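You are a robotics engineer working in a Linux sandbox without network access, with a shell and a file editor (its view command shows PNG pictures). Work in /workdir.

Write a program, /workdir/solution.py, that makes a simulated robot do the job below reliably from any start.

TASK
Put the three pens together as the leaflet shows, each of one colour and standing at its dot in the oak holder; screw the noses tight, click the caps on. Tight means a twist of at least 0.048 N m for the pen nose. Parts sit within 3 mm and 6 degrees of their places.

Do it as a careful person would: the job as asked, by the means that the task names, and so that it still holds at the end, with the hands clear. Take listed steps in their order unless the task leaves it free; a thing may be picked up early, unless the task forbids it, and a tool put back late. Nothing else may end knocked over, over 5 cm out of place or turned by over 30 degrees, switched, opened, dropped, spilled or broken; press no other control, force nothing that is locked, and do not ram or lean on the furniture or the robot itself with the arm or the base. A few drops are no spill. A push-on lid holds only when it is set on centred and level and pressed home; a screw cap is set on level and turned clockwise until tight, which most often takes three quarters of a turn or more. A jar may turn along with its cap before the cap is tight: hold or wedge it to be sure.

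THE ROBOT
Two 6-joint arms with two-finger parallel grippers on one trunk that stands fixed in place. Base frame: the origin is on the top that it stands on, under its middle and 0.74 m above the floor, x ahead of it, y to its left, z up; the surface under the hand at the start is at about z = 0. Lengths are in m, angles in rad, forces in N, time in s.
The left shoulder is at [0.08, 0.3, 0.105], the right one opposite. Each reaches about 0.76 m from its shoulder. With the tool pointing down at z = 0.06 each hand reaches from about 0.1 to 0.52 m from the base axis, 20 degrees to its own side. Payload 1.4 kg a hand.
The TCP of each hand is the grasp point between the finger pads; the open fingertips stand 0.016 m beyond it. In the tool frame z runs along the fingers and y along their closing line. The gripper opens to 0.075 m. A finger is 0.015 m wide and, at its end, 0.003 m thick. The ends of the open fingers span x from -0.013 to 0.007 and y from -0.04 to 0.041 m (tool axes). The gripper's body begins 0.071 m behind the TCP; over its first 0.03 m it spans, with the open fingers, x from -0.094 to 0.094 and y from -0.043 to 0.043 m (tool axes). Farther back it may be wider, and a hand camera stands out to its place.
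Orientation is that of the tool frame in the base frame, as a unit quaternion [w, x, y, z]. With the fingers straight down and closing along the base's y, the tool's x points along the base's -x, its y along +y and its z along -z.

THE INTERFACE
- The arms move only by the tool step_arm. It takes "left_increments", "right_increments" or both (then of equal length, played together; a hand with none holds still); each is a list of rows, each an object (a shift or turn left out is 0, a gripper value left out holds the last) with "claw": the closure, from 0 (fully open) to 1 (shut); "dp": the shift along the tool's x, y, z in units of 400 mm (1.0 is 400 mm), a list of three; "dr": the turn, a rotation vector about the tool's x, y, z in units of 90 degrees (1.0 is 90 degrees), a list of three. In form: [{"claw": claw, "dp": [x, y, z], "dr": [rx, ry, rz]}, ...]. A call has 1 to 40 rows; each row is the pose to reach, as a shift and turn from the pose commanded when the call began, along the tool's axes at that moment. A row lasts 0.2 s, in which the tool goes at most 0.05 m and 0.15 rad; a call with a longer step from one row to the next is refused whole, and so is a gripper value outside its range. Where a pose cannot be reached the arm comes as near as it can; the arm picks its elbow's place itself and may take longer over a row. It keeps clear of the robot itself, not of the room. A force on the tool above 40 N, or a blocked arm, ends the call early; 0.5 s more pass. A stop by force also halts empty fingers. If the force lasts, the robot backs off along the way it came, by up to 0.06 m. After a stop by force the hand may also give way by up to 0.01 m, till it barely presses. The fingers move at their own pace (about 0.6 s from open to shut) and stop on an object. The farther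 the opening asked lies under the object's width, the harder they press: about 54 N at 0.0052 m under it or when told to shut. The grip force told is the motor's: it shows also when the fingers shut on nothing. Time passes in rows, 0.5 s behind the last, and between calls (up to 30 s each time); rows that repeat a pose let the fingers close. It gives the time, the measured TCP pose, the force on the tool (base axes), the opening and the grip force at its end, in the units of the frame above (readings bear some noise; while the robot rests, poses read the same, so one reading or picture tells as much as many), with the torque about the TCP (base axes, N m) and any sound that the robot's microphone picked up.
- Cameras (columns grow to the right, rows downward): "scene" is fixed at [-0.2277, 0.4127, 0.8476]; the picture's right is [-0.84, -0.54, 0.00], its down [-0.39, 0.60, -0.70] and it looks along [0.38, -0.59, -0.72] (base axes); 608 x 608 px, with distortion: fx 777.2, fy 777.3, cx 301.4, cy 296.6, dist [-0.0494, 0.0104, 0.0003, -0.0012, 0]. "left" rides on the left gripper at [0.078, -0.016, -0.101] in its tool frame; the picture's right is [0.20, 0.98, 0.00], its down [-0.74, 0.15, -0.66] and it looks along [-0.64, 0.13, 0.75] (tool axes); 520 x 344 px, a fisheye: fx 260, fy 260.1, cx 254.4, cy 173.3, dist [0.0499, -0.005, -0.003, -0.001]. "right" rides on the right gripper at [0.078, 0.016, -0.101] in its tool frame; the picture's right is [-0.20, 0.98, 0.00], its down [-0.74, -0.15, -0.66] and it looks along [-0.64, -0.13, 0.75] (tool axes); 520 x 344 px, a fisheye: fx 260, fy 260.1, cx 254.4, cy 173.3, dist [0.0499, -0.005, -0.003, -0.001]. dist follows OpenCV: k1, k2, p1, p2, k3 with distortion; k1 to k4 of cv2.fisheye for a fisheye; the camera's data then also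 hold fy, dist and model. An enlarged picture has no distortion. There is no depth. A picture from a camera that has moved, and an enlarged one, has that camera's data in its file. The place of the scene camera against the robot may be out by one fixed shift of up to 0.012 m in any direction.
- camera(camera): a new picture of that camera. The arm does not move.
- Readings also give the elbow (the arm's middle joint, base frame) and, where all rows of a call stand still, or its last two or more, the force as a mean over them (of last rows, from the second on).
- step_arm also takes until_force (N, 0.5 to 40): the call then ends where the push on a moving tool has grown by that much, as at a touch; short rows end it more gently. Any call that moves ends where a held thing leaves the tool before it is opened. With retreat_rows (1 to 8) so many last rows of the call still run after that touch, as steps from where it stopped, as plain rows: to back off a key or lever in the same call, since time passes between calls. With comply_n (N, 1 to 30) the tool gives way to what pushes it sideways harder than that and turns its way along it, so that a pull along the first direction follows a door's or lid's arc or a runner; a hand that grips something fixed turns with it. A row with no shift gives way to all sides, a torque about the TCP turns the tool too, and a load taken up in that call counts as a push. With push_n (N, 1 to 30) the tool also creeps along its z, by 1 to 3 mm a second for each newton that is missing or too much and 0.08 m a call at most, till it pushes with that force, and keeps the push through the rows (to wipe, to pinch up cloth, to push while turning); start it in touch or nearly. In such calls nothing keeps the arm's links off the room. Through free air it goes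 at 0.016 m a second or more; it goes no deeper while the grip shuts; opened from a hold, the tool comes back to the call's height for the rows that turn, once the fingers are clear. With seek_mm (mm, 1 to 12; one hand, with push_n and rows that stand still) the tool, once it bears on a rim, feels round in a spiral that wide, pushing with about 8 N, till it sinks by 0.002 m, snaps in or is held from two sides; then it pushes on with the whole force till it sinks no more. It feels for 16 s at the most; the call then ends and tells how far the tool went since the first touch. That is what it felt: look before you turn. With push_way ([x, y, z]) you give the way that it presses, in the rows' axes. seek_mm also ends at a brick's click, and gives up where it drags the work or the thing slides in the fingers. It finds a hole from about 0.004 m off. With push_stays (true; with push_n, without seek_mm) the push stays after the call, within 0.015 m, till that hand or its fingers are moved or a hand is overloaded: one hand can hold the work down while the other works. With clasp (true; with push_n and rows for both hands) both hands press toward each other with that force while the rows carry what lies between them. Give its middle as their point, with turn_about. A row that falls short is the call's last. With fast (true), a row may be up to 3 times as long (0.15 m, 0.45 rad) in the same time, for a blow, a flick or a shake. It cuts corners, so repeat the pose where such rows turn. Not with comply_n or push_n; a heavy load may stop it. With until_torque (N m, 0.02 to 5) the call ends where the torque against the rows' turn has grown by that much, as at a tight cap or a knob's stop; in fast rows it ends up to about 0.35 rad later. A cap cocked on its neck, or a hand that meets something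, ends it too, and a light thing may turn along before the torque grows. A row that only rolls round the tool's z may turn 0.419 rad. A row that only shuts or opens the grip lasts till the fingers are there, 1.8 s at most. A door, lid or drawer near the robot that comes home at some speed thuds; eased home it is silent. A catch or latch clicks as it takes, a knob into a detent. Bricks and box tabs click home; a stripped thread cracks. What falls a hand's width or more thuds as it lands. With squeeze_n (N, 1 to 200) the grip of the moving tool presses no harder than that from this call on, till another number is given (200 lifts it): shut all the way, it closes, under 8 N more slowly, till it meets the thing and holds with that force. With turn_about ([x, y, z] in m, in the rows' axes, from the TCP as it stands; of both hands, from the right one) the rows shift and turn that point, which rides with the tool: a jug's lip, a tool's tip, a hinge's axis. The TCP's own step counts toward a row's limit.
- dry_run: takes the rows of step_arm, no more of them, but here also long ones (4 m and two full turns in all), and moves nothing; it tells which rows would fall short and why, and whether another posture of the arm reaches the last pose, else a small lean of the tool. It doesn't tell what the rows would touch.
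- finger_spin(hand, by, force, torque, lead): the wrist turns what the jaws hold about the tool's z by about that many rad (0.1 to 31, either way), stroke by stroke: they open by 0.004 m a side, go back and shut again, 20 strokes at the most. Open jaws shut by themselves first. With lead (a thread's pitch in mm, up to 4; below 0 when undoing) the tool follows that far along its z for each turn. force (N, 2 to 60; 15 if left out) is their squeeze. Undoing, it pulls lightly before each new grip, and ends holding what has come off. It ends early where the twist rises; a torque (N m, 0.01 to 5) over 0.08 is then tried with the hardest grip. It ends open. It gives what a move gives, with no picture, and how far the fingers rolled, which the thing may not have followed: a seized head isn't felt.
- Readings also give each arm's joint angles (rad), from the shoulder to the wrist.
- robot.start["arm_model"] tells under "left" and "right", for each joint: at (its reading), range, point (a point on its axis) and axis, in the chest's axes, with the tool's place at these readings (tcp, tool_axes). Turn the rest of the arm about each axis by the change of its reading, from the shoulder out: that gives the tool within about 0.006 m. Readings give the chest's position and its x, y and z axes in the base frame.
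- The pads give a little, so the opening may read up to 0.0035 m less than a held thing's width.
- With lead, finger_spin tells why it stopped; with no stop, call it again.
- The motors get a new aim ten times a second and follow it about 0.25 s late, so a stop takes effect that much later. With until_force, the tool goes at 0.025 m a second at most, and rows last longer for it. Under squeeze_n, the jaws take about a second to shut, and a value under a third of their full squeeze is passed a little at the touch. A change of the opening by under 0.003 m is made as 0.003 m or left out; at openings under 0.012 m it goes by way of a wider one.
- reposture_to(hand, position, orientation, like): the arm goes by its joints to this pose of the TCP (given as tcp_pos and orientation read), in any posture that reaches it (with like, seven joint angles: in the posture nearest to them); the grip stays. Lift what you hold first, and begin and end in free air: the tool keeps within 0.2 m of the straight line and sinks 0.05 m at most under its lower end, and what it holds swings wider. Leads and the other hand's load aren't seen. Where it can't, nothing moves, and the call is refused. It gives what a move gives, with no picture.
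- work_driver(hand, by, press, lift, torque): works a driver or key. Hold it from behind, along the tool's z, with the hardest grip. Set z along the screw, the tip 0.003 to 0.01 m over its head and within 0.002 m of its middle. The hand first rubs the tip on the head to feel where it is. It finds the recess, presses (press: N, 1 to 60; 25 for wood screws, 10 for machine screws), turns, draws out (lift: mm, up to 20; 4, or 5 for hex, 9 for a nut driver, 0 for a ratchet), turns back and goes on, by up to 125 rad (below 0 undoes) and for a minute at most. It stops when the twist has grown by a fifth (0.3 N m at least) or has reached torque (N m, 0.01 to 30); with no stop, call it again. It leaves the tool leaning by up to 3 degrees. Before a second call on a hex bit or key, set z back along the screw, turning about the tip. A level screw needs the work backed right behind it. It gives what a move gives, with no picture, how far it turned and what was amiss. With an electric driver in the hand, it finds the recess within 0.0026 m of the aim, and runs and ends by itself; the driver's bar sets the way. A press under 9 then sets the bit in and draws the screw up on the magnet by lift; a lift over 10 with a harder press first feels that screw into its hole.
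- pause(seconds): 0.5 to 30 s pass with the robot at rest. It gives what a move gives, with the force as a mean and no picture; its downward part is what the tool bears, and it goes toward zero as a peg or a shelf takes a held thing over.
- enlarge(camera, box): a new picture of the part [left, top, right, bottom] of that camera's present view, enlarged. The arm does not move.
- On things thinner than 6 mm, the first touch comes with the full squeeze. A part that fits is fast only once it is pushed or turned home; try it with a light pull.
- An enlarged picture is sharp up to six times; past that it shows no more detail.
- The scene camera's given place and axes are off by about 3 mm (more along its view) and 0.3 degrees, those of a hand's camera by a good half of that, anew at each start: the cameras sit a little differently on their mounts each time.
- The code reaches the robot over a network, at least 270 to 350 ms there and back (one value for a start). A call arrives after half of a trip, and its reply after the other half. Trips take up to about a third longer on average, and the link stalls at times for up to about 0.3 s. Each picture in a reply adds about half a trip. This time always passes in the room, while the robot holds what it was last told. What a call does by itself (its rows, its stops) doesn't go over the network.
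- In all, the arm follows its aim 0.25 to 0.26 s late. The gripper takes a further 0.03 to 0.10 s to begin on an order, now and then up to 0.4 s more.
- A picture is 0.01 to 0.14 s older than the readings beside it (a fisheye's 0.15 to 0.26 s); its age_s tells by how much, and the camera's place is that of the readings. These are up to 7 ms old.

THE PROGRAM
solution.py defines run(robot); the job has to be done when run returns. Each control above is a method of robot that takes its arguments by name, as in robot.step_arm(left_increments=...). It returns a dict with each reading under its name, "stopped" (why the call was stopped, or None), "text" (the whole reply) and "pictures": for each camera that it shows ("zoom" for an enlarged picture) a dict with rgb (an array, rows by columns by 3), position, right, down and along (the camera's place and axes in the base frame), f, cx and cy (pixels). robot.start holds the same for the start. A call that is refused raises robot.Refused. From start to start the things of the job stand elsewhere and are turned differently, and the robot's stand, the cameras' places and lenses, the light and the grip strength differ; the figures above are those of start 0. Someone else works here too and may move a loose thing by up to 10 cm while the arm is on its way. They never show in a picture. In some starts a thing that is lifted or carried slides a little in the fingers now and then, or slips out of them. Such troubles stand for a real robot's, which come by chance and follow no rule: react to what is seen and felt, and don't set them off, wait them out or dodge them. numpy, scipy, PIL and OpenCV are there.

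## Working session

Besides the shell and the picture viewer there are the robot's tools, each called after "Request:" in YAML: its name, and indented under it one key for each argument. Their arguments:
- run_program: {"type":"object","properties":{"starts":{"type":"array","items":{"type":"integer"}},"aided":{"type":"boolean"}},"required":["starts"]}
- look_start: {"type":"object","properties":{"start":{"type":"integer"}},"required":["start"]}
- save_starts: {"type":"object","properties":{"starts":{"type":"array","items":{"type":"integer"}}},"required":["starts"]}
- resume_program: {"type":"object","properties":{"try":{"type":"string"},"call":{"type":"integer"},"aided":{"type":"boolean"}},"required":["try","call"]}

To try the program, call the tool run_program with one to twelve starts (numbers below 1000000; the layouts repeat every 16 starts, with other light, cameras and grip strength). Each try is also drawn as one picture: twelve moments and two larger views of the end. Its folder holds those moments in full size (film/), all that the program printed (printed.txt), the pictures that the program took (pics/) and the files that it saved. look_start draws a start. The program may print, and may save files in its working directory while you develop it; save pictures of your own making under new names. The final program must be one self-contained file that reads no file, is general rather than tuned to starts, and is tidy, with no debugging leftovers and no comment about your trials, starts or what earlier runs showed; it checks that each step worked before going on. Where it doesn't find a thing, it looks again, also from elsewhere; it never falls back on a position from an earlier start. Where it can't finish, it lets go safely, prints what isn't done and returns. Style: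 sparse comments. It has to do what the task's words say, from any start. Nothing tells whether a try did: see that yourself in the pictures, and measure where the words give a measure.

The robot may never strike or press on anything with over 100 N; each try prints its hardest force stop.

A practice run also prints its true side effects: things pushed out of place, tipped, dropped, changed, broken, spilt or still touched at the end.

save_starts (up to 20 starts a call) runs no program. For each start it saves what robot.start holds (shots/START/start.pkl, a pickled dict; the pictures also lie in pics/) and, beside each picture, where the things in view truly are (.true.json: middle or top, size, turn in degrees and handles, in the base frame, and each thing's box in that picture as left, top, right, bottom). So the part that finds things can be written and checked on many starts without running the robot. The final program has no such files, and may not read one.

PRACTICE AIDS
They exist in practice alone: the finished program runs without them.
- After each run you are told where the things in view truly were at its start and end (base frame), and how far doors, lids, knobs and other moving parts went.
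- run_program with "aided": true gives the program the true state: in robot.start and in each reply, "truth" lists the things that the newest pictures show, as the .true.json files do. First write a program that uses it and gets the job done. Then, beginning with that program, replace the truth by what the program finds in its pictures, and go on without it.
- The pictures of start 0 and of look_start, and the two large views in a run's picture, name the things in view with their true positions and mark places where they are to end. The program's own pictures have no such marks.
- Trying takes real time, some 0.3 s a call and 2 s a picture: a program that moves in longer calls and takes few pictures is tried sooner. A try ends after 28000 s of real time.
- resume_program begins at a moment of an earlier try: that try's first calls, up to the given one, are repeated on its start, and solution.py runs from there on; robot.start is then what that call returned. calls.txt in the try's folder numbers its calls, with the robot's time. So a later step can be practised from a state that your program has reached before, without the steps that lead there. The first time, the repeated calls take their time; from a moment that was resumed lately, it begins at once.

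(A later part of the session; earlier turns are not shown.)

View /workdir/pics/m.png

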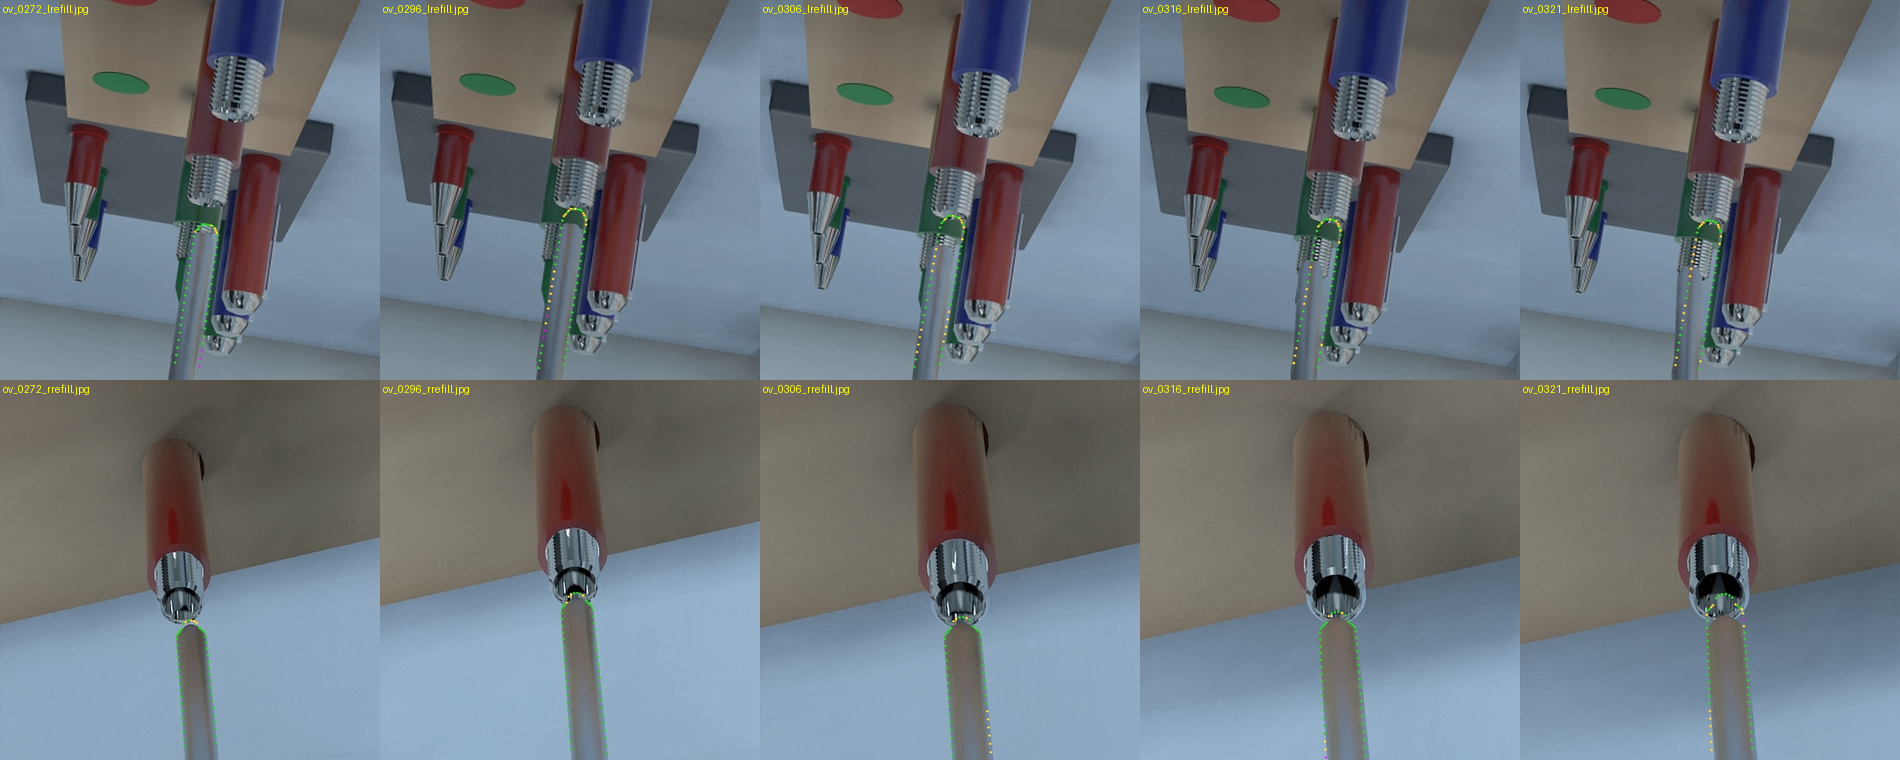

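```bash
cd /workdir; wc -l src/*.py; cat src/a_math.py src/b_vision.py
```

```text
  123 src/a_math.py
  194 src/b_vision.py
  154 src/c_things.py
  217 src/d_arm.py
  249 src/e_bench.py
  479 src/f_job.py
 1416 total
"""Assemble three ballpoint pens in the oak holder: barrels, refills, noses, caps.

The joint readings are too rough for these fits, so the hand camera's true pose
is found by fitting the outlines of the holder, the racks and the parts.
"""
import contextlib
import itertools
import re

import cv2
import numpy as np
from scipy.optimize import least_squares
from scipy.spatial.transform import Rotation

rad = np.radians
UP = np.array([0.0, 0.0, 1.0])


def rot(vector):
    return Rotation.from_rotvec(vector).as_matrix()


def rotvec(matrix):
    return Rotation.from_matrix(matrix).as_rotvec()


def pose(R=np.eye(3), p=(0, 0, 0)):
    T = np.eye(4)
    T[:3, :3], T[:3, 3] = R, p
    return T


def shift(p):
    return pose(p=p)


def inv(T):
    return pose(T[:3, :3].T, -T[:3, :3].T @ T[:3, 3])


def apply(T, X):
    return np.asarray(X) @ T[:3, :3].T + T[:3, 3]


def unit(v):
    return v / (np.linalg.norm(v, axis=-1, keepdims=True) + 1e-12)


def nudge(x):
    return pose(rot(x[3:6]), x[:3])


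def difference(A, B):
    return np.r_[A[:3, 3] - B[:3, 3], rotvec(A[:3, :3] @ B[:3, :3].T)]


def nearest_rotation(columns):
    U, _, V = np.linalg.svd(np.array(columns, float).T)
    return U @ V


def swing(a, b):
    """The shortest rotation that takes the unit vector a to b."""
    axis = np.cross(a, b)
    return rot(unit(axis) * np.arctan2(np.linalg.norm(axis), a @ b))


def tool(yaw, pitch, p=(0, 0, 0)):
    """Fingers down, camera facing along yaw, fingertips leaning ahead by pitch."""
    return pose(rot(UP * yaw) @ rot([0, -pitch, 0]) @ np.diag([-1.0, 1, -1]), p)


def heading(v):
    return np.arctan2(v[1], v[0])


def wrap(angle):
    return (angle + np.pi) % (2 * np.pi) - np.pi


class Trouble(Exception):
    pass


class Kinematics:
    def __init__(self, start, side):
        model = start["arm_model"][side]
        used = [i for i, a in enumerate(model["axis"]) if np.linalg.norm(a) > 0.5]
        chest = pose(np.array(start["chest axes"]).T, start["chest position"])
        self.rest = np.array(model["at"])[used]
        self.limits = np.array(model["range"])[used]
        self.points = apply(chest, np.array(model["point"])[used])
        self.axes = unit(np.array(model["axis"])[used] @ chest[:3, :3].T)
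        self.tcp = chest @ pose(nearest_rotation(model["tool_axes"]), model["tcp"])
        self.base = self.points[0] * [1, 1, 0]

    def chain(self, q):
        R, p, axes, points = np.eye(3), np.zeros(3), [], []
        for axis, point, turn in zip(self.axes, self.points, rot(self.axes * (q - self.rest)[:, None])):
            axes.append(R @ axis)
            points.append(R @ point + p)
            p = p + R @ (point - turn @ point)
            R = R @ turn
        return pose(R, p) @ self.tcp, np.array(axes), np.array(points)

    def forward(self, q):
        return self.chain(q)[0]

    def inverse(self, T, q=None):
        """Joint angles for T and their least margin to a limit (negative if out of reach)."""
        if q is None:
            q = np.array([heading(T[:3, 3] - self.base) * self.axes[0, 2], 0.1, 1.8, 1.1, 1.57, 0.0])
        for _ in range(30):
            now, axes, points = self.chain(q)
            error = difference(T, now)
            if np.abs(error).max() < 1e-6:
                return q, min((q - self.limits[:, 0]).min(), (self.limits[:, 1] - q).min())
            J = np.vstack([np.cross(axes, now[:3, 3] - points).T, axes.T])
            step = np.linalg.solve(J.T @ J + 1e-7 * np.eye(6), J.T @ error)
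            q = q + step * min(1, 0.5 / np.abs(step).max())
        return q, -1.0


COLOURS = ("red", "green", "blue")


class View:
    """A picture and its lens; T is the camera's pose as the robot reads it."""

    def __init__(self, picture):
        self.rgb = picture["rgb"].astype(np.float32)
        self.f = np.array([picture["f"], picture.get("fy", picture["f"])])
        self.c = np.array([picture["cx"], picture["cy"]])
        self.model, self.dist = picture.get("model"), picture.get("dist")
        self.T = pose(nearest_rotation([picture[k] for k in ("right", "down", "along")]), picture["position"])

    def pixels(self, X):
        r = np.hypot(X[..., 0], X[..., 1]) + 1e-12
        if self.model == "fisheye":
            angle = np.arctan2(r, X[..., 2])
            scale = angle * np.polyval([*self.dist[::-1], 1], angle ** 2) / r
        else:
            scale = 1 / np.maximum(X[..., 2], 1e-3)
            if self.model:
                scale = scale * np.polyval([self.dist[1], self.dist[0], 1], (r * scale) ** 2)
        return X[..., :2] * scale[..., None] * self.f + self.c

    def rays(self, uv):
        xy = (np.asarray(uv, float) - self.c) / self.f
        want = np.linalg.norm(xy, axis=-1, keepdims=True)
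        r = want
        if self.model == "fisheye":
            for _ in range(6):
                r = want / np.polyval([*self.dist[::-1], 1], r ** 2)
            return np.concatenate([unit(xy) * np.sin(r), np.cos(r)], -1)
        for _ in range(6 if self.model else 0):
            r = want / np.polyval([self.dist[1], self.dist[0], 1], r ** 2)
        return unit(np.concatenate([unit(xy) * r, np.ones_like(r)], -1))

    def shows(self, uv, border=4):
        return ((uv >= border) & (uv < np.array(self.rgb.shape[1::-1]) - 1 - border)).all(-1)

    def colours(self, uv):
        uv = uv.astype(np.float32)
        return cv2.remap(self.rgb, uv[..., 0], uv[..., 1], cv2.INTER_LINEAR, borderMode=cv2.BORDER_REPLICATE)


def tint(rgb, kind):
    """How much each colour is of that kind."""
    r, g, b = np.moveaxis(rgb, -1, 0)
    total = r + g + b + 25
    if kind == "red":
        return (r - np.maximum(g, b)) / total
    if kind == "green":
        return 1.6 * (g - np.maximum(r, b)) / total
    if kind == "blue":
        return 1.15 * (b - np.maximum(r, g)) / total
    if kind == "oak":
        return (r - b) / 250
    return -0.4 * np.log(total) * (kind == "dark")


def contrast(step):
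    """The worth of a sharp step in colour; glossy parts mirror what is around them at their edges."""
    size = np.linalg.norm(step, axis=-1)
    return 0.2 * size / (size + 16)


class Outline:
    """Points on visible edges, each with its tangent, outward way and the look of its inner side."""

    def __init__(self):
        self.X, self.along, self.out = (np.zeros((0, 3)) for _ in range(3))
        self.kind = np.zeros(0, "U5")

    def add(self, X, along, out, kind):
        self.X = np.vstack([self.X, X])
        self.along = np.vstack([self.along, np.broadcast_to(along, X.shape)])
        self.out = np.vstack([self.out, np.broadcast_to(out, X.shape)])
        self.kind = np.r_[self.kind, np.broadcast_to(kind, len(X))]

    def line(self, P, Q, out, kind, count):
        P, Q = np.asarray(P, float), np.asarray(Q, float)
        self.add(P + (Q - P) * (np.arange(count)[:, None] + 0.5) / count, unit(Q - P), out, kind)

    def arc(self, centre, radius, middle, half, sign, kind, count):
        a = middle + half * (2 * (np.arange(count) + 0.5) / count - 1)
        e = np.c_[np.cos(a), np.sin(a), 0 * a]
        self.add(np.asarray(centre) + radius * e, np.cross(UP, e), sign * e, kind)

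    def normals(self, view, T):
        uv, along, out = (view.pixels(apply(T, self.X + 1e-4 * way)) for way in (0, self.along, self.out))
        normal = unit(along - uv)[:, ::-1] * [1, -1]
        return normal * np.sign(((out - uv) * normal).sum(1))[:, None]

    def join(self, other, T=np.eye(4), keep=slice(None)):
        R = T[:3, :3].T
        self.add(apply(T, other.X[keep]), other.along[keep] @ R, other.out[keep] @ R, other.kind[keep])
        return self


def find_edges(view, T, outline, reach):
    """Search across the outline, placed at T in the camera's frame, for its edges.

    Gives the points found, their pixels and normals, and how many were in view.
    """
    X = apply(T, outline.X)
    uv = view.pixels(X)
    seen = view.shows(uv) & (X[:, 2] > 0.02) & ((outline.kind != "steel") | (not view.model))
    if not seen.any():
        return np.zeros((0, 3)), np.zeros((0, 2)), np.zeros((0, 2)), 0
    X, uv, kinds = outline.X[seen], uv[seen], outline.kind[seen]
    normal = outline.normals(view, T)[seen]
    along = normal[:, ::-1] * [1, -1]
    s = np.arange(-reach - 3, reach + 3.01, 0.5)
    line = uv[:, None] + normal[:, None] * s[:, None]
    profile = sum(view.colours(line + along[:, None] * k) for k in (-1, 0, 1)) / 3
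    like = np.zeros(profile.shape[:2])
    for kind in set(kinds):
        like[kinds == kind] = tint(profile[kinds == kind], kind)
    drop = (like[:, 2:-10] + like[:, 4:-8] - like[:, 8:-4] - like[:, 10:-2]) / 2
    if not view.model:
        glossy = np.isin(kinds, (*COLOURS, "steel"))
        drop[glossy] = 0.3 * np.maximum(drop[glossy], 0) + contrast(profile[glossy, 3:-9] - profile[glossy, 9:-3])
    best = np.argmax(drop * (1 - 0.3 * (s[6:-6] / reach) ** 2), 1)
    rows = np.arange(len(X))
    window = profile[rows[:, None], best[:, None] + np.arange(13)]
    outer = window[:, -3:].mean(1)
    step = window[:, :3].mean(1) - outer
    mix = ((window[:, 2:-2] - outer[:, None]) * step[:, None]).sum(2) / ((step ** 2).sum(1)[:, None] + 1e-6)
    offset = s[best + 6] + (np.clip(mix, -0.3, 1.3).sum(1) - 4.5) / 2
    good = (drop[rows, best] > 0.06) & (np.linalg.norm(step, axis=1) > (12 if view.model else 7))
    return X[good], (uv + normal * offset[:, None])[good], normal[good], len(X)


def fit(views, T, outline_for, prior, reaches, zoom_gain=2):
    """Fit an object's pose T in the camera's frame to its edges.

    Gives the pose, the share of the outline in view that matches, and the number of matches.
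    """
    for reach in reaches:
        outline = outline_for(T)
        wide = [reach * (zoom_gain if reach > 2 and not v.model else 1) for v in views]
        found = [find_edges(v, T, outline, w) for v, w in zip(views, wide)]
        scale = np.concatenate([np.full(len(f[0]), max(0.5 if v.model else 1.2, w / 3)) for v, f, w in zip(views, found, wide)])

        def errors(U):
            misses = [((v.pixels(apply(U, X)) - uv) * n).sum(1) for v, (X, uv, n, _) in zip(views, found)]
            return np.r_[np.concatenate(misses) / scale, prior(U)]

        for _ in range(3):
            r = errors(T)
            J = np.array([errors(T @ nudge(d)) - r for d in 1e-6 * np.eye(6)]).T / 1e-6
            weight = np.ones(len(r))
            weight[:len(scale)] = (1 + r[:len(scale)] ** 2) ** -1.5
            T = T @ nudge(-np.linalg.solve(J.T @ (J * weight[:, None]), J.T @ (weight * r)))
    matches = int((np.abs(errors(T)[:len(scale)]) < 1.8).sum())
    return T, matches / max(1, sum(f[3] for f in found)), matches


def best_place(view, starts, outline, colour, span):
    """Of the poses, each moved across the picture by up to span, the one that puts a part's outline on its edges."""
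    image = cv2.GaussianBlur(np.dstack([view.rgb, np.clip(tint(view.rgb, colour), 0, 0.25)]), (0, 0), 1.2)
    reach = span * view.f[0] / np.linalg.norm(starts[0][:3, 3])
    steps = np.linspace(-reach, reach, min(101, 2 * int(reach / 1.5) + 3))
    shifts = np.stack(np.meshgrid(steps, steps), -1).reshape(-1, 2)
    found = []
    for rank, T in enumerate(starts):
        uv, normal = view.pixels(apply(T, outline.X)), outline.normals(view, T)
        spots = (uv + shifts[:, None]).astype(np.float32)
        inner, outer, core = (cv2.remap(image, spots + (far * normal).astype(np.float32), None, cv2.INTER_LINEAR,
                                        borderMode=cv2.BORDER_REPLICATE) for far in (-2, 2, -10))
        edge = contrast((inner - outer)[..., :3]) + 0.3 * (inner + core - 2 * outer)[..., 3] * (outline.kind == colour)
        weight = np.where(outline.along[:, 2] > 0.95, 1, 2)
        score = edge @ weight * (1 - 0.1 * (shifts ** 2).sum(1) / reach ** 2 - 0.003 * rank)
        turn = swing(*view.rays([uv.mean(0), uv.mean(0) + shifts[np.argmax(score)]]))
        found.append((score.max(), pose(turn) @ T))
    return max(found, key=lambda f: f[0])[1]


def best_turn(view, marks, span, roll=0.0):
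    """The camera turn, within span, that puts the coloured marks (camera frame) on their colours."""
    maps = {}
    for kind in {kind for _, kind in marks}:
        mask = cv2.dilate(np.clip((tint(view.rgb, kind) - 0.15) * 8, 0, 1), np.ones((3, 3)))
        maps[kind] = cv2.GaussianBlur(mask, (0, 0), 2.5)
    steps = np.arange(-span, span + 1e-6, rad(0.6))
    grid = np.array(np.meshgrid(steps, steps, np.linspace(-roll, roll, 5 if roll else 1))).reshape(3, -1).T
    turns = rot(grid)
    score = -20 * (grid ** 2).sum(1)
    for X, kind in marks:
        uv = np.round(view.pixels(turns @ X)).astype(int)
        seen = view.shows(uv, 0)
        score[seen] += maps[kind][uv[seen, 1], uv[seen, 0]]
    return pose(turns[np.argmax(score)])
```

```bash
cd /workdir; cat src/c_things.py src/d_arm.py
```

```text
# Per kind, from its lower end: the coloured cylinders (radius, from, to), the rims that bound the colour
# (radius, height, colour inside or outside, visible angles from the near side) and steel contours (radius, height).
SHAPES = {
    "barrel": dict(length=0.076, grip=0.056, sides=[(0.00645, 0, 0.066)],
                   rims=[(0.00645, 0, 1, 0, 1.3), (0.0048, 0.066, -1, 0, 1.4), (0.00645, 0.066, 1, 1.3, 2.1)], steel=[]),
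    "refill": dict(length=0.104, grip=0.076, sides=[(0.00286, 0.050, 0.079)],
                   rims=[(0.00286, 0.050, 1, 0, 1.3), (0.0013, 0.084, -1, 0, 0.6)],
                   steel=[[(0.0016, 0), (0.0028, 0.002), (0.0028, 0.05)], [(0.00125, 0.085), (0.00125, 0.1)]]),
    "nose": dict(length=0.036, grip=0.022, sides=[(0.00705, 0, 0.003), (0.00603, 0.003, 0.022)],
                 rims=[(0.00705, 0, 1, 0, 1.4), (0.00705, 0.003, 1, 1.3, 1.9), (0.00603, 0.022, -1, 0, 1.1)], steel=[]),
    "cap": dict(length=0.059, grip=0.040, sides=[(0.0077, 0, 0.052)],
                rims=[(0.0077, 0, 1, 0, 1.3), (0.0077, 0.052, -1, 0, 1.1)], steel=[]),
}
# Heights of the parts' lower ends in a finished pen in the holder.
SEATS = {"barrel": 0.006, "refill": 0.010, "nose": 0.072, "cap": 0.075}
HOLE_RADIUS = 0.00666
DOT_RADIUS = 0.008

# Per fixture: half its depth and length, its height, the spacing along its rows,
# and for each row its offset and the height on which it stands.
FIXTURES = {
    "holder": dict(half=(0.035, 0.105), top=0.034, pitch=0.065, rows={"dot": (-0.019, 0.0342)}),
    "barrel rack": dict(half=(0.055, 0.070), top=0.028, pitch=0.050,
                        rows={"barrel": (0.032, 0.005), "refill": (-0.032, 0.005)}),
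    "cap rack": dict(half=(0.0548, 0.0697), top=0.012, pitch=0.050,
                     rows={"cap": (0.032, 0.012), "nose": (-0.032, 0.012)}),
}
HOLE_OFFSET = 0.008


class Fixture:
    """The holder or a rack; colours gives for each of its rows the colours in their order."""

    def __init__(self, name, T=np.eye(4), colours=None):
        self.name, self.T, self.colours = name, T, colours
        self.half, self.top, self.pitch, self.rows = FIXTURES[name].values()

    def place(self, row, index):
        x, z = self.rows.get(row, (HOLE_OFFSET, self.top))
        return np.array([x, (index - 1) * self.pitch, z])

    def colour_height(self, row):
        if row not in SHAPES:
            return self.top
        foot, sides = self.rows[row][1], SHAPES[row]["sides"]
        return (max(self.top, foot + sides[0][1]) + foot + sides[-1][2]) / 2

    def stock(self):
        return [Part(row, colour, self.T @ shift(self.place(row, index)), self)
                for row in self.rows if row in SHAPES for index, colour in enumerate(self.colours[row])]

    def corners(self):
        return np.array([[-1, -1, 0], [1, -1, 0], [1, 1, 0], [-1, 1, 0]]) * [*self.half, 0] + UP * self.top

    def outline(self, eye):
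        outline = Outline()
        for P, Q in zip(self.corners(), np.roll(self.corners(), -1, 0)):
            along = unit(Q - P)
            out = np.cross(along, UP)
            kind = "oak" if self.name == "holder" else "dark"
            down = UP * self.top * (kind == "dark" and (eye - P) @ out > 0)
            count = int(np.linalg.norm(Q - P) / 0.004)
            outline.line(P + 0.004 * along - down, Q - 0.004 * along - down, out, kind, count)
        for index, colour in enumerate(self.colours.get("dot", ())):
            outline.arc(self.place("dot", index), DOT_RADIUS, 0, np.pi, 1, colour, 20)
            outline.arc(self.place("hole", index), HOLE_RADIUS, 0, np.pi, 1, "dark", 20)
        return outline

    def marks(self):
        return [(apply(self.T, self.place("dot", i)), c) for i, c in enumerate(self.colours.get("dot", ()))] * 3

    def solid(self):
        """Points (x, y, z, radius) that stand for it in clearance checks."""
        x, y = np.meshgrid(np.linspace(-1, 1, 9) * self.half[0], np.linspace(-1, 1, 15) * self.half[1])
        return np.c_[apply(self.T, np.c_[x.ravel(), y.ravel(), np.full(x.size, self.top)]), np.zeros(x.size)]


class Part:
    """T is the pose of its lower end, with z up its axis; shown is the stretch of it that is bare."""

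    def __init__(self, kind, colour, T, fixture):
        self.kind, self.colour, self.T, self.fixture = kind, colour, T, fixture
        self.length, self.grip, self.sides, self.rims, self.steel = SHAPES[kind].values()
        self.radius, self.band = self.sides[-1][0], (self.sides[0][1], self.sides[-1][2])
        self.shown = [max(0.0, fixture.top - T[2, 3]), self.length]

    def __str__(self):
        return f"{self.colour} {self.kind}"

    def at(self, height):
        return apply(self.T, UP * height)

    def outline(self, eye):
        outline = Outline()
        toward = heading(eye)
        for radius, low, high in self.sides:
            edge = np.arccos(min(1, radius / np.hypot(*eye[:2])))
            low, high = max(low, self.shown[0]) + 0.0005, min(high, self.shown[1]) - 0.0005
            for angle in (toward - edge, toward + edge) if high > low else ():
                e = np.array([np.cos(angle), np.sin(angle), 0])
                outline.line(radius * e + UP * low, radius * e + UP * high, e, self.colour, 2 + int((high - low) / 0.0015))
        for contour in self.steel:
            for (r0, z0), (r1, z1) in zip(contour, contour[1:]):
                for side in (-1, 1) if self.shown[0] <= z0 and z1 <= self.shown[1] else ():
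                    e = rot(UP * (toward + side * np.pi / 2))[:, 0]
                    outline.line(r0 * e + UP * z0, r1 * e + UP * z1, e, "steel", 3 + int((z1 - z0) / 0.002))
            if contour[0][1] == self.shown[0] == 0 < self.shown[1]:
                outline.arc(UP * 0, contour[0][0], toward, 1.1, 1, "steel", 6)
        for radius, z, sign, first, last in self.rims:
            for side in (-1, 1) if self.shown[0] <= z <= self.shown[1] else ():
                count = 1 + int(radius * (last - first) / 0.0008)
                outline.arc(UP * z, radius, toward + side * (first + last) / 2, (last - first) / 2, sign, self.colour, count)
        return outline

    def marks(self):
        low, high = max(self.band[0], self.shown[0]), min(self.band[1], self.shown[1])
        return [(self.at(z), self.colour) for z in np.linspace(low, high, 5)[1:-1] if high > low]

    def solid(self):
        heights = np.linspace(0.7 * self.radius, self.length - 0.7 * self.radius, 14)
        return np.c_[self.at(heights[:, None]), np.full(14, self.radius)]

    def hides(self, eye, X):
        """Whether the part stands between the eye and each of the points."""
        eye, X = apply(inv(self.T), eye), apply(inv(self.T), X)
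        way = X - eye
        t = np.clip(-(way[:, :2] @ eye[:2]) / ((way[:, :2] ** 2).sum(1) + 1e-12), 0, 1)
        ends = np.sort((np.array(self.shown) - eye[2]) / (way[:, 2:] + 1e-12), 1)
        t = np.clip(t, ends[:, 0], ends[:, 1])
        off = np.linalg.norm(eye[:2] + t[:, None] * way[:, :2], axis=1)
        return (off < self.radius + 0.001) & (t > 0) & (t < 1 - 1e-3)


def gripper_distance(P, gap):
    """About how far points (tool frame) lie from the fingers, their carriage and the wrist."""
    x, y, z = P[..., 0], np.abs(P[..., 1]), P[..., 2]
    back = np.interp(z, [-0.05, -0.04, -0.02, 0, 0.016], [-0.1, -0.066, -0.041, -0.023, -0.009])
    thick = np.interp(z, [-0.05, -0.01, 0.016], [0.034, 0.009, 0.003])
    finger = np.maximum.reduce([0.75 * (back - x), x - 0.006, gap / 2 - y, y - gap / 2 - thick, z - 0.016, -0.06 - z])
    body = np.maximum.reduce([-0.1 - x, x - 0.01, y - max(0.045, gap / 2 + 0.034), z + 0.055, -0.1 - z])
    wrist = np.maximum.reduce([np.hypot(x + 0.044, y) - 0.032, z + 0.075, -0.24 - z])
    return np.minimum.reduce([finger, body, wrist])


def gripper_solid(gap, camera):
    """Points (x, y, z, radius) in the tool frame on the hand's outer corners and its camera."""
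    wide = max(0.045, gap / 2 + 0.034)
    side = np.array([[0, gap / 2 + 0.002, 0.014, 0.003], [-0.02, gap / 2 + 0.006, 0, 0.003],
                     [-0.06, gap / 2 + 0.02, -0.04, 0.005], [-0.097, wide - 0.003, -0.055, 0.003],
                     [-0.097, wide - 0.003, -0.095, 0.003], [0.005, wide - 0.003, -0.055, 0.003]])
    middle = [[-0.097, 0, -0.055, 0.003], [-0.044, 0, -0.13, 0.035], [-0.044, 0, -0.2, 0.04], [*camera, 0.03]]
    return np.vstack([side, side * [1, -1, 1, 1], middle])
class Arm:
    """One arm and its camera. Poses are true ones unless they are called read or commanded."""

    def __init__(self, robot, side):
        self.robot, self.side = robot, side
        self.kin = Kinematics(robot.start, side)
        self.q = self.kin.rest
        self.note(robot.start)
        self.command = self.read
        self.aim = self.last_seen = self.q
        self.lens = View(robot.start["pictures"][side])
        self.mount = inv(self.read) @ self.lens.T
        self.bias = np.zeros(6)
        # How far each joint stops short of its aim after moving down or up.
        self.lag = np.array([[-0.01, -0.01, -0.02, -0.015, -0.012, -0.013], [0.008, 0.01, 0.02, 0.015, 0.012, 0.013]])

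    def note(self, reply):
        w, x, y, z = reply[self.side + "_orientation"]
        self.read = pose(Rotation.from_quat([x, y, z, w]).as_matrix(), reply[self.side + "_tcp_pos"])
        self.q = self.kin.inverse(self.read, self.q)[0]
        self.angles = list(reply[self.side + "_joint angles"])
        self.gap = reply[self.side + "_finger_gap"]
        self.force = np.array(reply[self.side + "_wrist_force"])
        self.twist = reply[self.side + "_ft_torque"][2]
        return reply

    @property
    def T(self):
        return self.kin.forward(self.q + self.bias)

    def seen_at(self, T):
        self.bias = self.kin.inverse(T, self.q + self.bias)[0] - self.q
        self.last_seen = self.q

    def solid(self, T, gap):
        points = gripper_solid(gap, self.mount[:3, 3])
        return np.c_[apply(T, points[:, :3]), points[:, 3]]

    def way_since_seen(self):
        return np.abs(self.q - self.last_seen).max()

    def doubt(self, rough):
        """Weights for the camera's pose error, which grows with the way since it was last seen."""
        T, axes, points = self.kin.chain(self.q + self.bias)
        J = np.vstack([np.cross(axes, (T @ self.mount)[:3, 3] - points).T, axes.T])
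        way = 1 if rough else self.way_since_seen()
        spread = min(0.001 + 0.01 * way, 0.012) ** 2 * J @ J.T + np.diag([0.0001 + 0.001 * way] * 3 + [0.0005] * 3) ** 2
        return np.linalg.inv(np.linalg.cholesky(spread))

    def joints(self, T, near=None):
        """The joint readings at the true pose T, and their margin to the limits."""
        q, margin = self.kin.inverse(T, None if near is None else near + self.bias)
        q = q - self.bias
        if margin > -1:
            margin = min((q - self.kin.limits[:, 0]).min(), (self.kin.limits[:, 1] - q).min())
        return q, margin

    def rows(self, aims, gap=None):
        rows = []
        for q in aims:
            step = inv(self.command) @ self.kin.forward(q)
            rows.append({"dp": (step[:3, 3] / 0.4).tolist(), "dr": (rotvec(step[:3, :3]) / (np.pi / 2)).tolist()})
            if gap is not None:
                rows[-1]["claw"] = float(np.clip(1 - gap / 0.075, 0, 1))
        return rows

    def play(self, aims, gap=None, **options):
        aims = np.clip(aims, self.kin.limits[:, 0] + 0.003, self.kin.limits[:, 1] - 0.003)
        jump = difference(self.kin.forward(aims[0]), self.command)
        count = int(max(np.linalg.norm(jump[:3]) / 0.035, np.linalg.norm(jump[3:]) / 0.12))
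        aims = np.vstack([np.linspace(self.aim, aims[0], count + 2)[1:-1], aims])
        for first in range(0, len(aims), 40):
            some = aims[first:first + 40]
            reply = self.note(self.robot.step_arm(**{self.side + "_increments": self.rows(some, gap)}, **options))
            self.aim = some[-1]
            self.command = self.kin.forward(self.aim)
            if reply["stopped"]:
                self.aim, self.command = self.q, self.read
                break
            if "out of reach" in reply["text"]:
                self.resync()
                return dict(reply, stopped="out of reach")
        return reply

    def line(self, q, T, step):
        """Joint readings along the straight way from q to the true pose T."""
        start = self.kin.forward(q + self.bias)
        d = difference(T, start)
        count = int(max(1, np.ceil(np.linalg.norm(d[:3]) / step), np.ceil(np.linalg.norm(d[3:]) / 0.115)))
        way = []
        for t in np.arange(1, count + 1) / count:
            q = self.joints(pose(rot(t * d[3:]) @ start[:3, :3], start[:3, 3] + t * d[:3]), q)[0]
            way.append(q)
        return way

    def follow(self, way, gap=None, learn=True, **options):
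        """Go through these joint readings, leading each joint by its friction."""
        way = np.array(way)
        steps = np.diff(np.vstack([self.q, way]), axis=0)
        left = way[-1] - self.q
        lead = np.where(np.abs(steps) > 0.002, np.sign(steps), np.sign(left) * (np.abs(left) > 0.002))
        aims = way + self.lag.mean(0) + lead * np.diff(self.lag, axis=0) / 2
        start = self.q
        reply = self.play([*aims, aims[-1], aims[-1]], gap, **options)
        if learn and not reply["stopped"]:
            for j in np.flatnonzero(lead[-1]):
                miss = np.clip(way[-1, j] - self.q[j], -0.02, 0.02)
                stuck = abs(self.q[j] - start[j]) < 0.001
                self.lag[int(lead[-1, j] > 0), j] += miss if stuck else 0.6 * miss
            self.lag = np.clip(self.lag, [[-0.045], [0.002]], [[-0.002], [0.045]])
        return reply

    def go(self, *poses, step=0.02, **options):
        way = [self.q]
        for T in poses:
            way += self.line(way[-1], T, step)
        return self.follow(way[1:], **options)

    def sweep(self, *corners):
        """Joint readings from the present ones through the corners, in steps that a row can take."""
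        way = [self.q]
        for q in corners:
            far = np.linalg.norm(self.kin.forward(q)[:3, 3] - self.kin.forward(way[-1])[:3, 3])
            way += list(np.linspace(way[-1], q, 2 + int(max(np.linalg.norm(q - way[-1]) / 0.085, far / 0.018)))[1:])
        return way[1:]

    def settle(self, T, tolerance, tries=4, point=np.zeros(3)):
        """Approach T again and again until that point of the tool is within the tolerance; friction scatters it."""
        for attempt in range(tries):
            miss = apply(self.T, point) - apply(T, point)
            turn = np.linalg.norm(difference(self.T, T)[3:])
            if np.hypot(*miss[:2]) < tolerance * (1 + attempt / 15) and abs(miss[2]) < max(tolerance, 0.0012) and turn < 0.02:
                break
            if np.linalg.norm(miss) > 0.006 or turn > 0.06:
                self.go(T, step=0.004)
            else:
                self.approach(T)
        dbg('    settled', attempt, miss * 1e3)  #D

    def push(self, force, rows=3, **options):
        """Press straight down with that force."""
        way = (self.T[:3, :3].T @ -UP).tolist()
        reply = self.note(self.robot.step_arm(**{self.side + "_increments": [{"dp": [0, 0, 0]}] * rows},
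                                              push_n=force, push_way=way, **options))
        self.aim, self.command = self.q, self.read
        return reply

    def jaws(self, gap, **options):
        return self.play([self.aim] * 3, gap, **options)

    def approach(self, T):
        """Back off and come down to T, so that every joint arrives from the same side each time."""
        q = self.joints(T, self.q)[0]
        back = self.joints(shift(UP * 0.002) @ T, q)[0] - q
        back = np.where(back < -0.001, np.minimum(back, -0.007), np.maximum(back, 0.007))
        way, joint = (back < 0).astype(int), np.arange(6)
        if not self.play([q + back + self.lag[1 - way, joint]] * 3 + [q + self.lag[way, joint]] * 3)["stopped"]:
            self.lag[way, joint] += 0.3 * np.clip(q - self.q, -0.008, 0.008)

    def leaning(self, T):
        """Joint readings at T's place, with the tool leaning outward as far as the joints need."""
        axis = np.cross(unit((T[:3, 3] - self.kin.base) * [1, 1, 0]), UP)
        for lean in np.arange(0, 0.7, 0.07):
            q, margin = self.joints(pose(rot(axis * lean) @ T[:3, :3], T[:3, 3]))
            if margin > 0.06:
                return q

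    def elbow_in(self, q):
        """Whether the elbow stays over the table; there may be a wall beside it."""
        return abs(self.kin.chain(q)[2][2, 1]) < abs(self.kin.base[1]) + 0.1

    def short_rows(self, way):
        text = self.robot.dry_run(**{self.side + "_increments": self.rows(way)})["text"]
        found = re.search(r"fall short: row ([\d, ]+)", text)
        return {int(n) - 1 for n in re.findall(r"\d+", found[1])} if found else set()

    def passes(self, way):
        return all(map(self.elbow_in, way[3:])) and not self.short_rows(way[::-1][::1 + len(way) // 40][::-1])

    def reaches(self, *poses, spare=0.0):
        """Whether the arm gets to these true poses, and nearer its base by spare, without meeting the robot."""
        if not all(margin > 0.03 and self.elbow_in(q) for q, margin in map(self.joints, poses)):
            return False
        for detour in (False, True):
            way, last, rows = [], self.T, set()
            for T in poses:
                first, end = (heading(U[:3, 3] - self.kin.base) for U in (last, T))
                if detour and np.linalg.norm((T - last)[:2, 3]) > 0.03:
                    for angle in np.linspace(first, end, 2 + int(abs(end - first) / 0.8)):
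                        way.append(self.joints(tool(angle, rad(10), self.kin.base + rot(UP * angle) @ [0.26, 0, 0.1]))[0])
                rows.add(len(way))
                way.append(self.joints(shift(-spare * rot(UP * end)[:, 0]) @ T)[0])
                last = T
            if not rows & self.short_rows(way):
                return True
        return False

    def resync(self):
        """After calls that move the command by themselves: command a known pose again."""
        x, y, z, w = Rotation.from_matrix(self.read[:3, :3]).as_quat()
        self.aim, self.command = self.q, self.read
        with contextlib.suppress(self.robot.Refused):
            self.note(self.robot.reposture_to(hand=self.side, position=self.read[:3, 3].tolist(),
                                              orientation=[w, x, y, z], like=self.angles))

    def picture(self, around=None, size=0):
        """The whole view, or an enlarged one about a point in the camera's frame."""
        if around is None:
            view = View(self.robot.camera(camera=self.side)["pictures"][self.side])
        else:
            limit = np.array(self.lens.rgb.shape[1::-1])
            corner = np.clip(self.lens.pixels(around) - size / 2, 0, limit - size)
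            box = [int(v) for v in (*corner, *(corner + size))]
            view = View(self.robot.enlarge(camera=self.side, box=box)["pictures"]["zoom"])
        self.read = view.T @ inv(self.mount)
        self.q = self.kin.inverse(self.read, self.q)[0]
        return view
```

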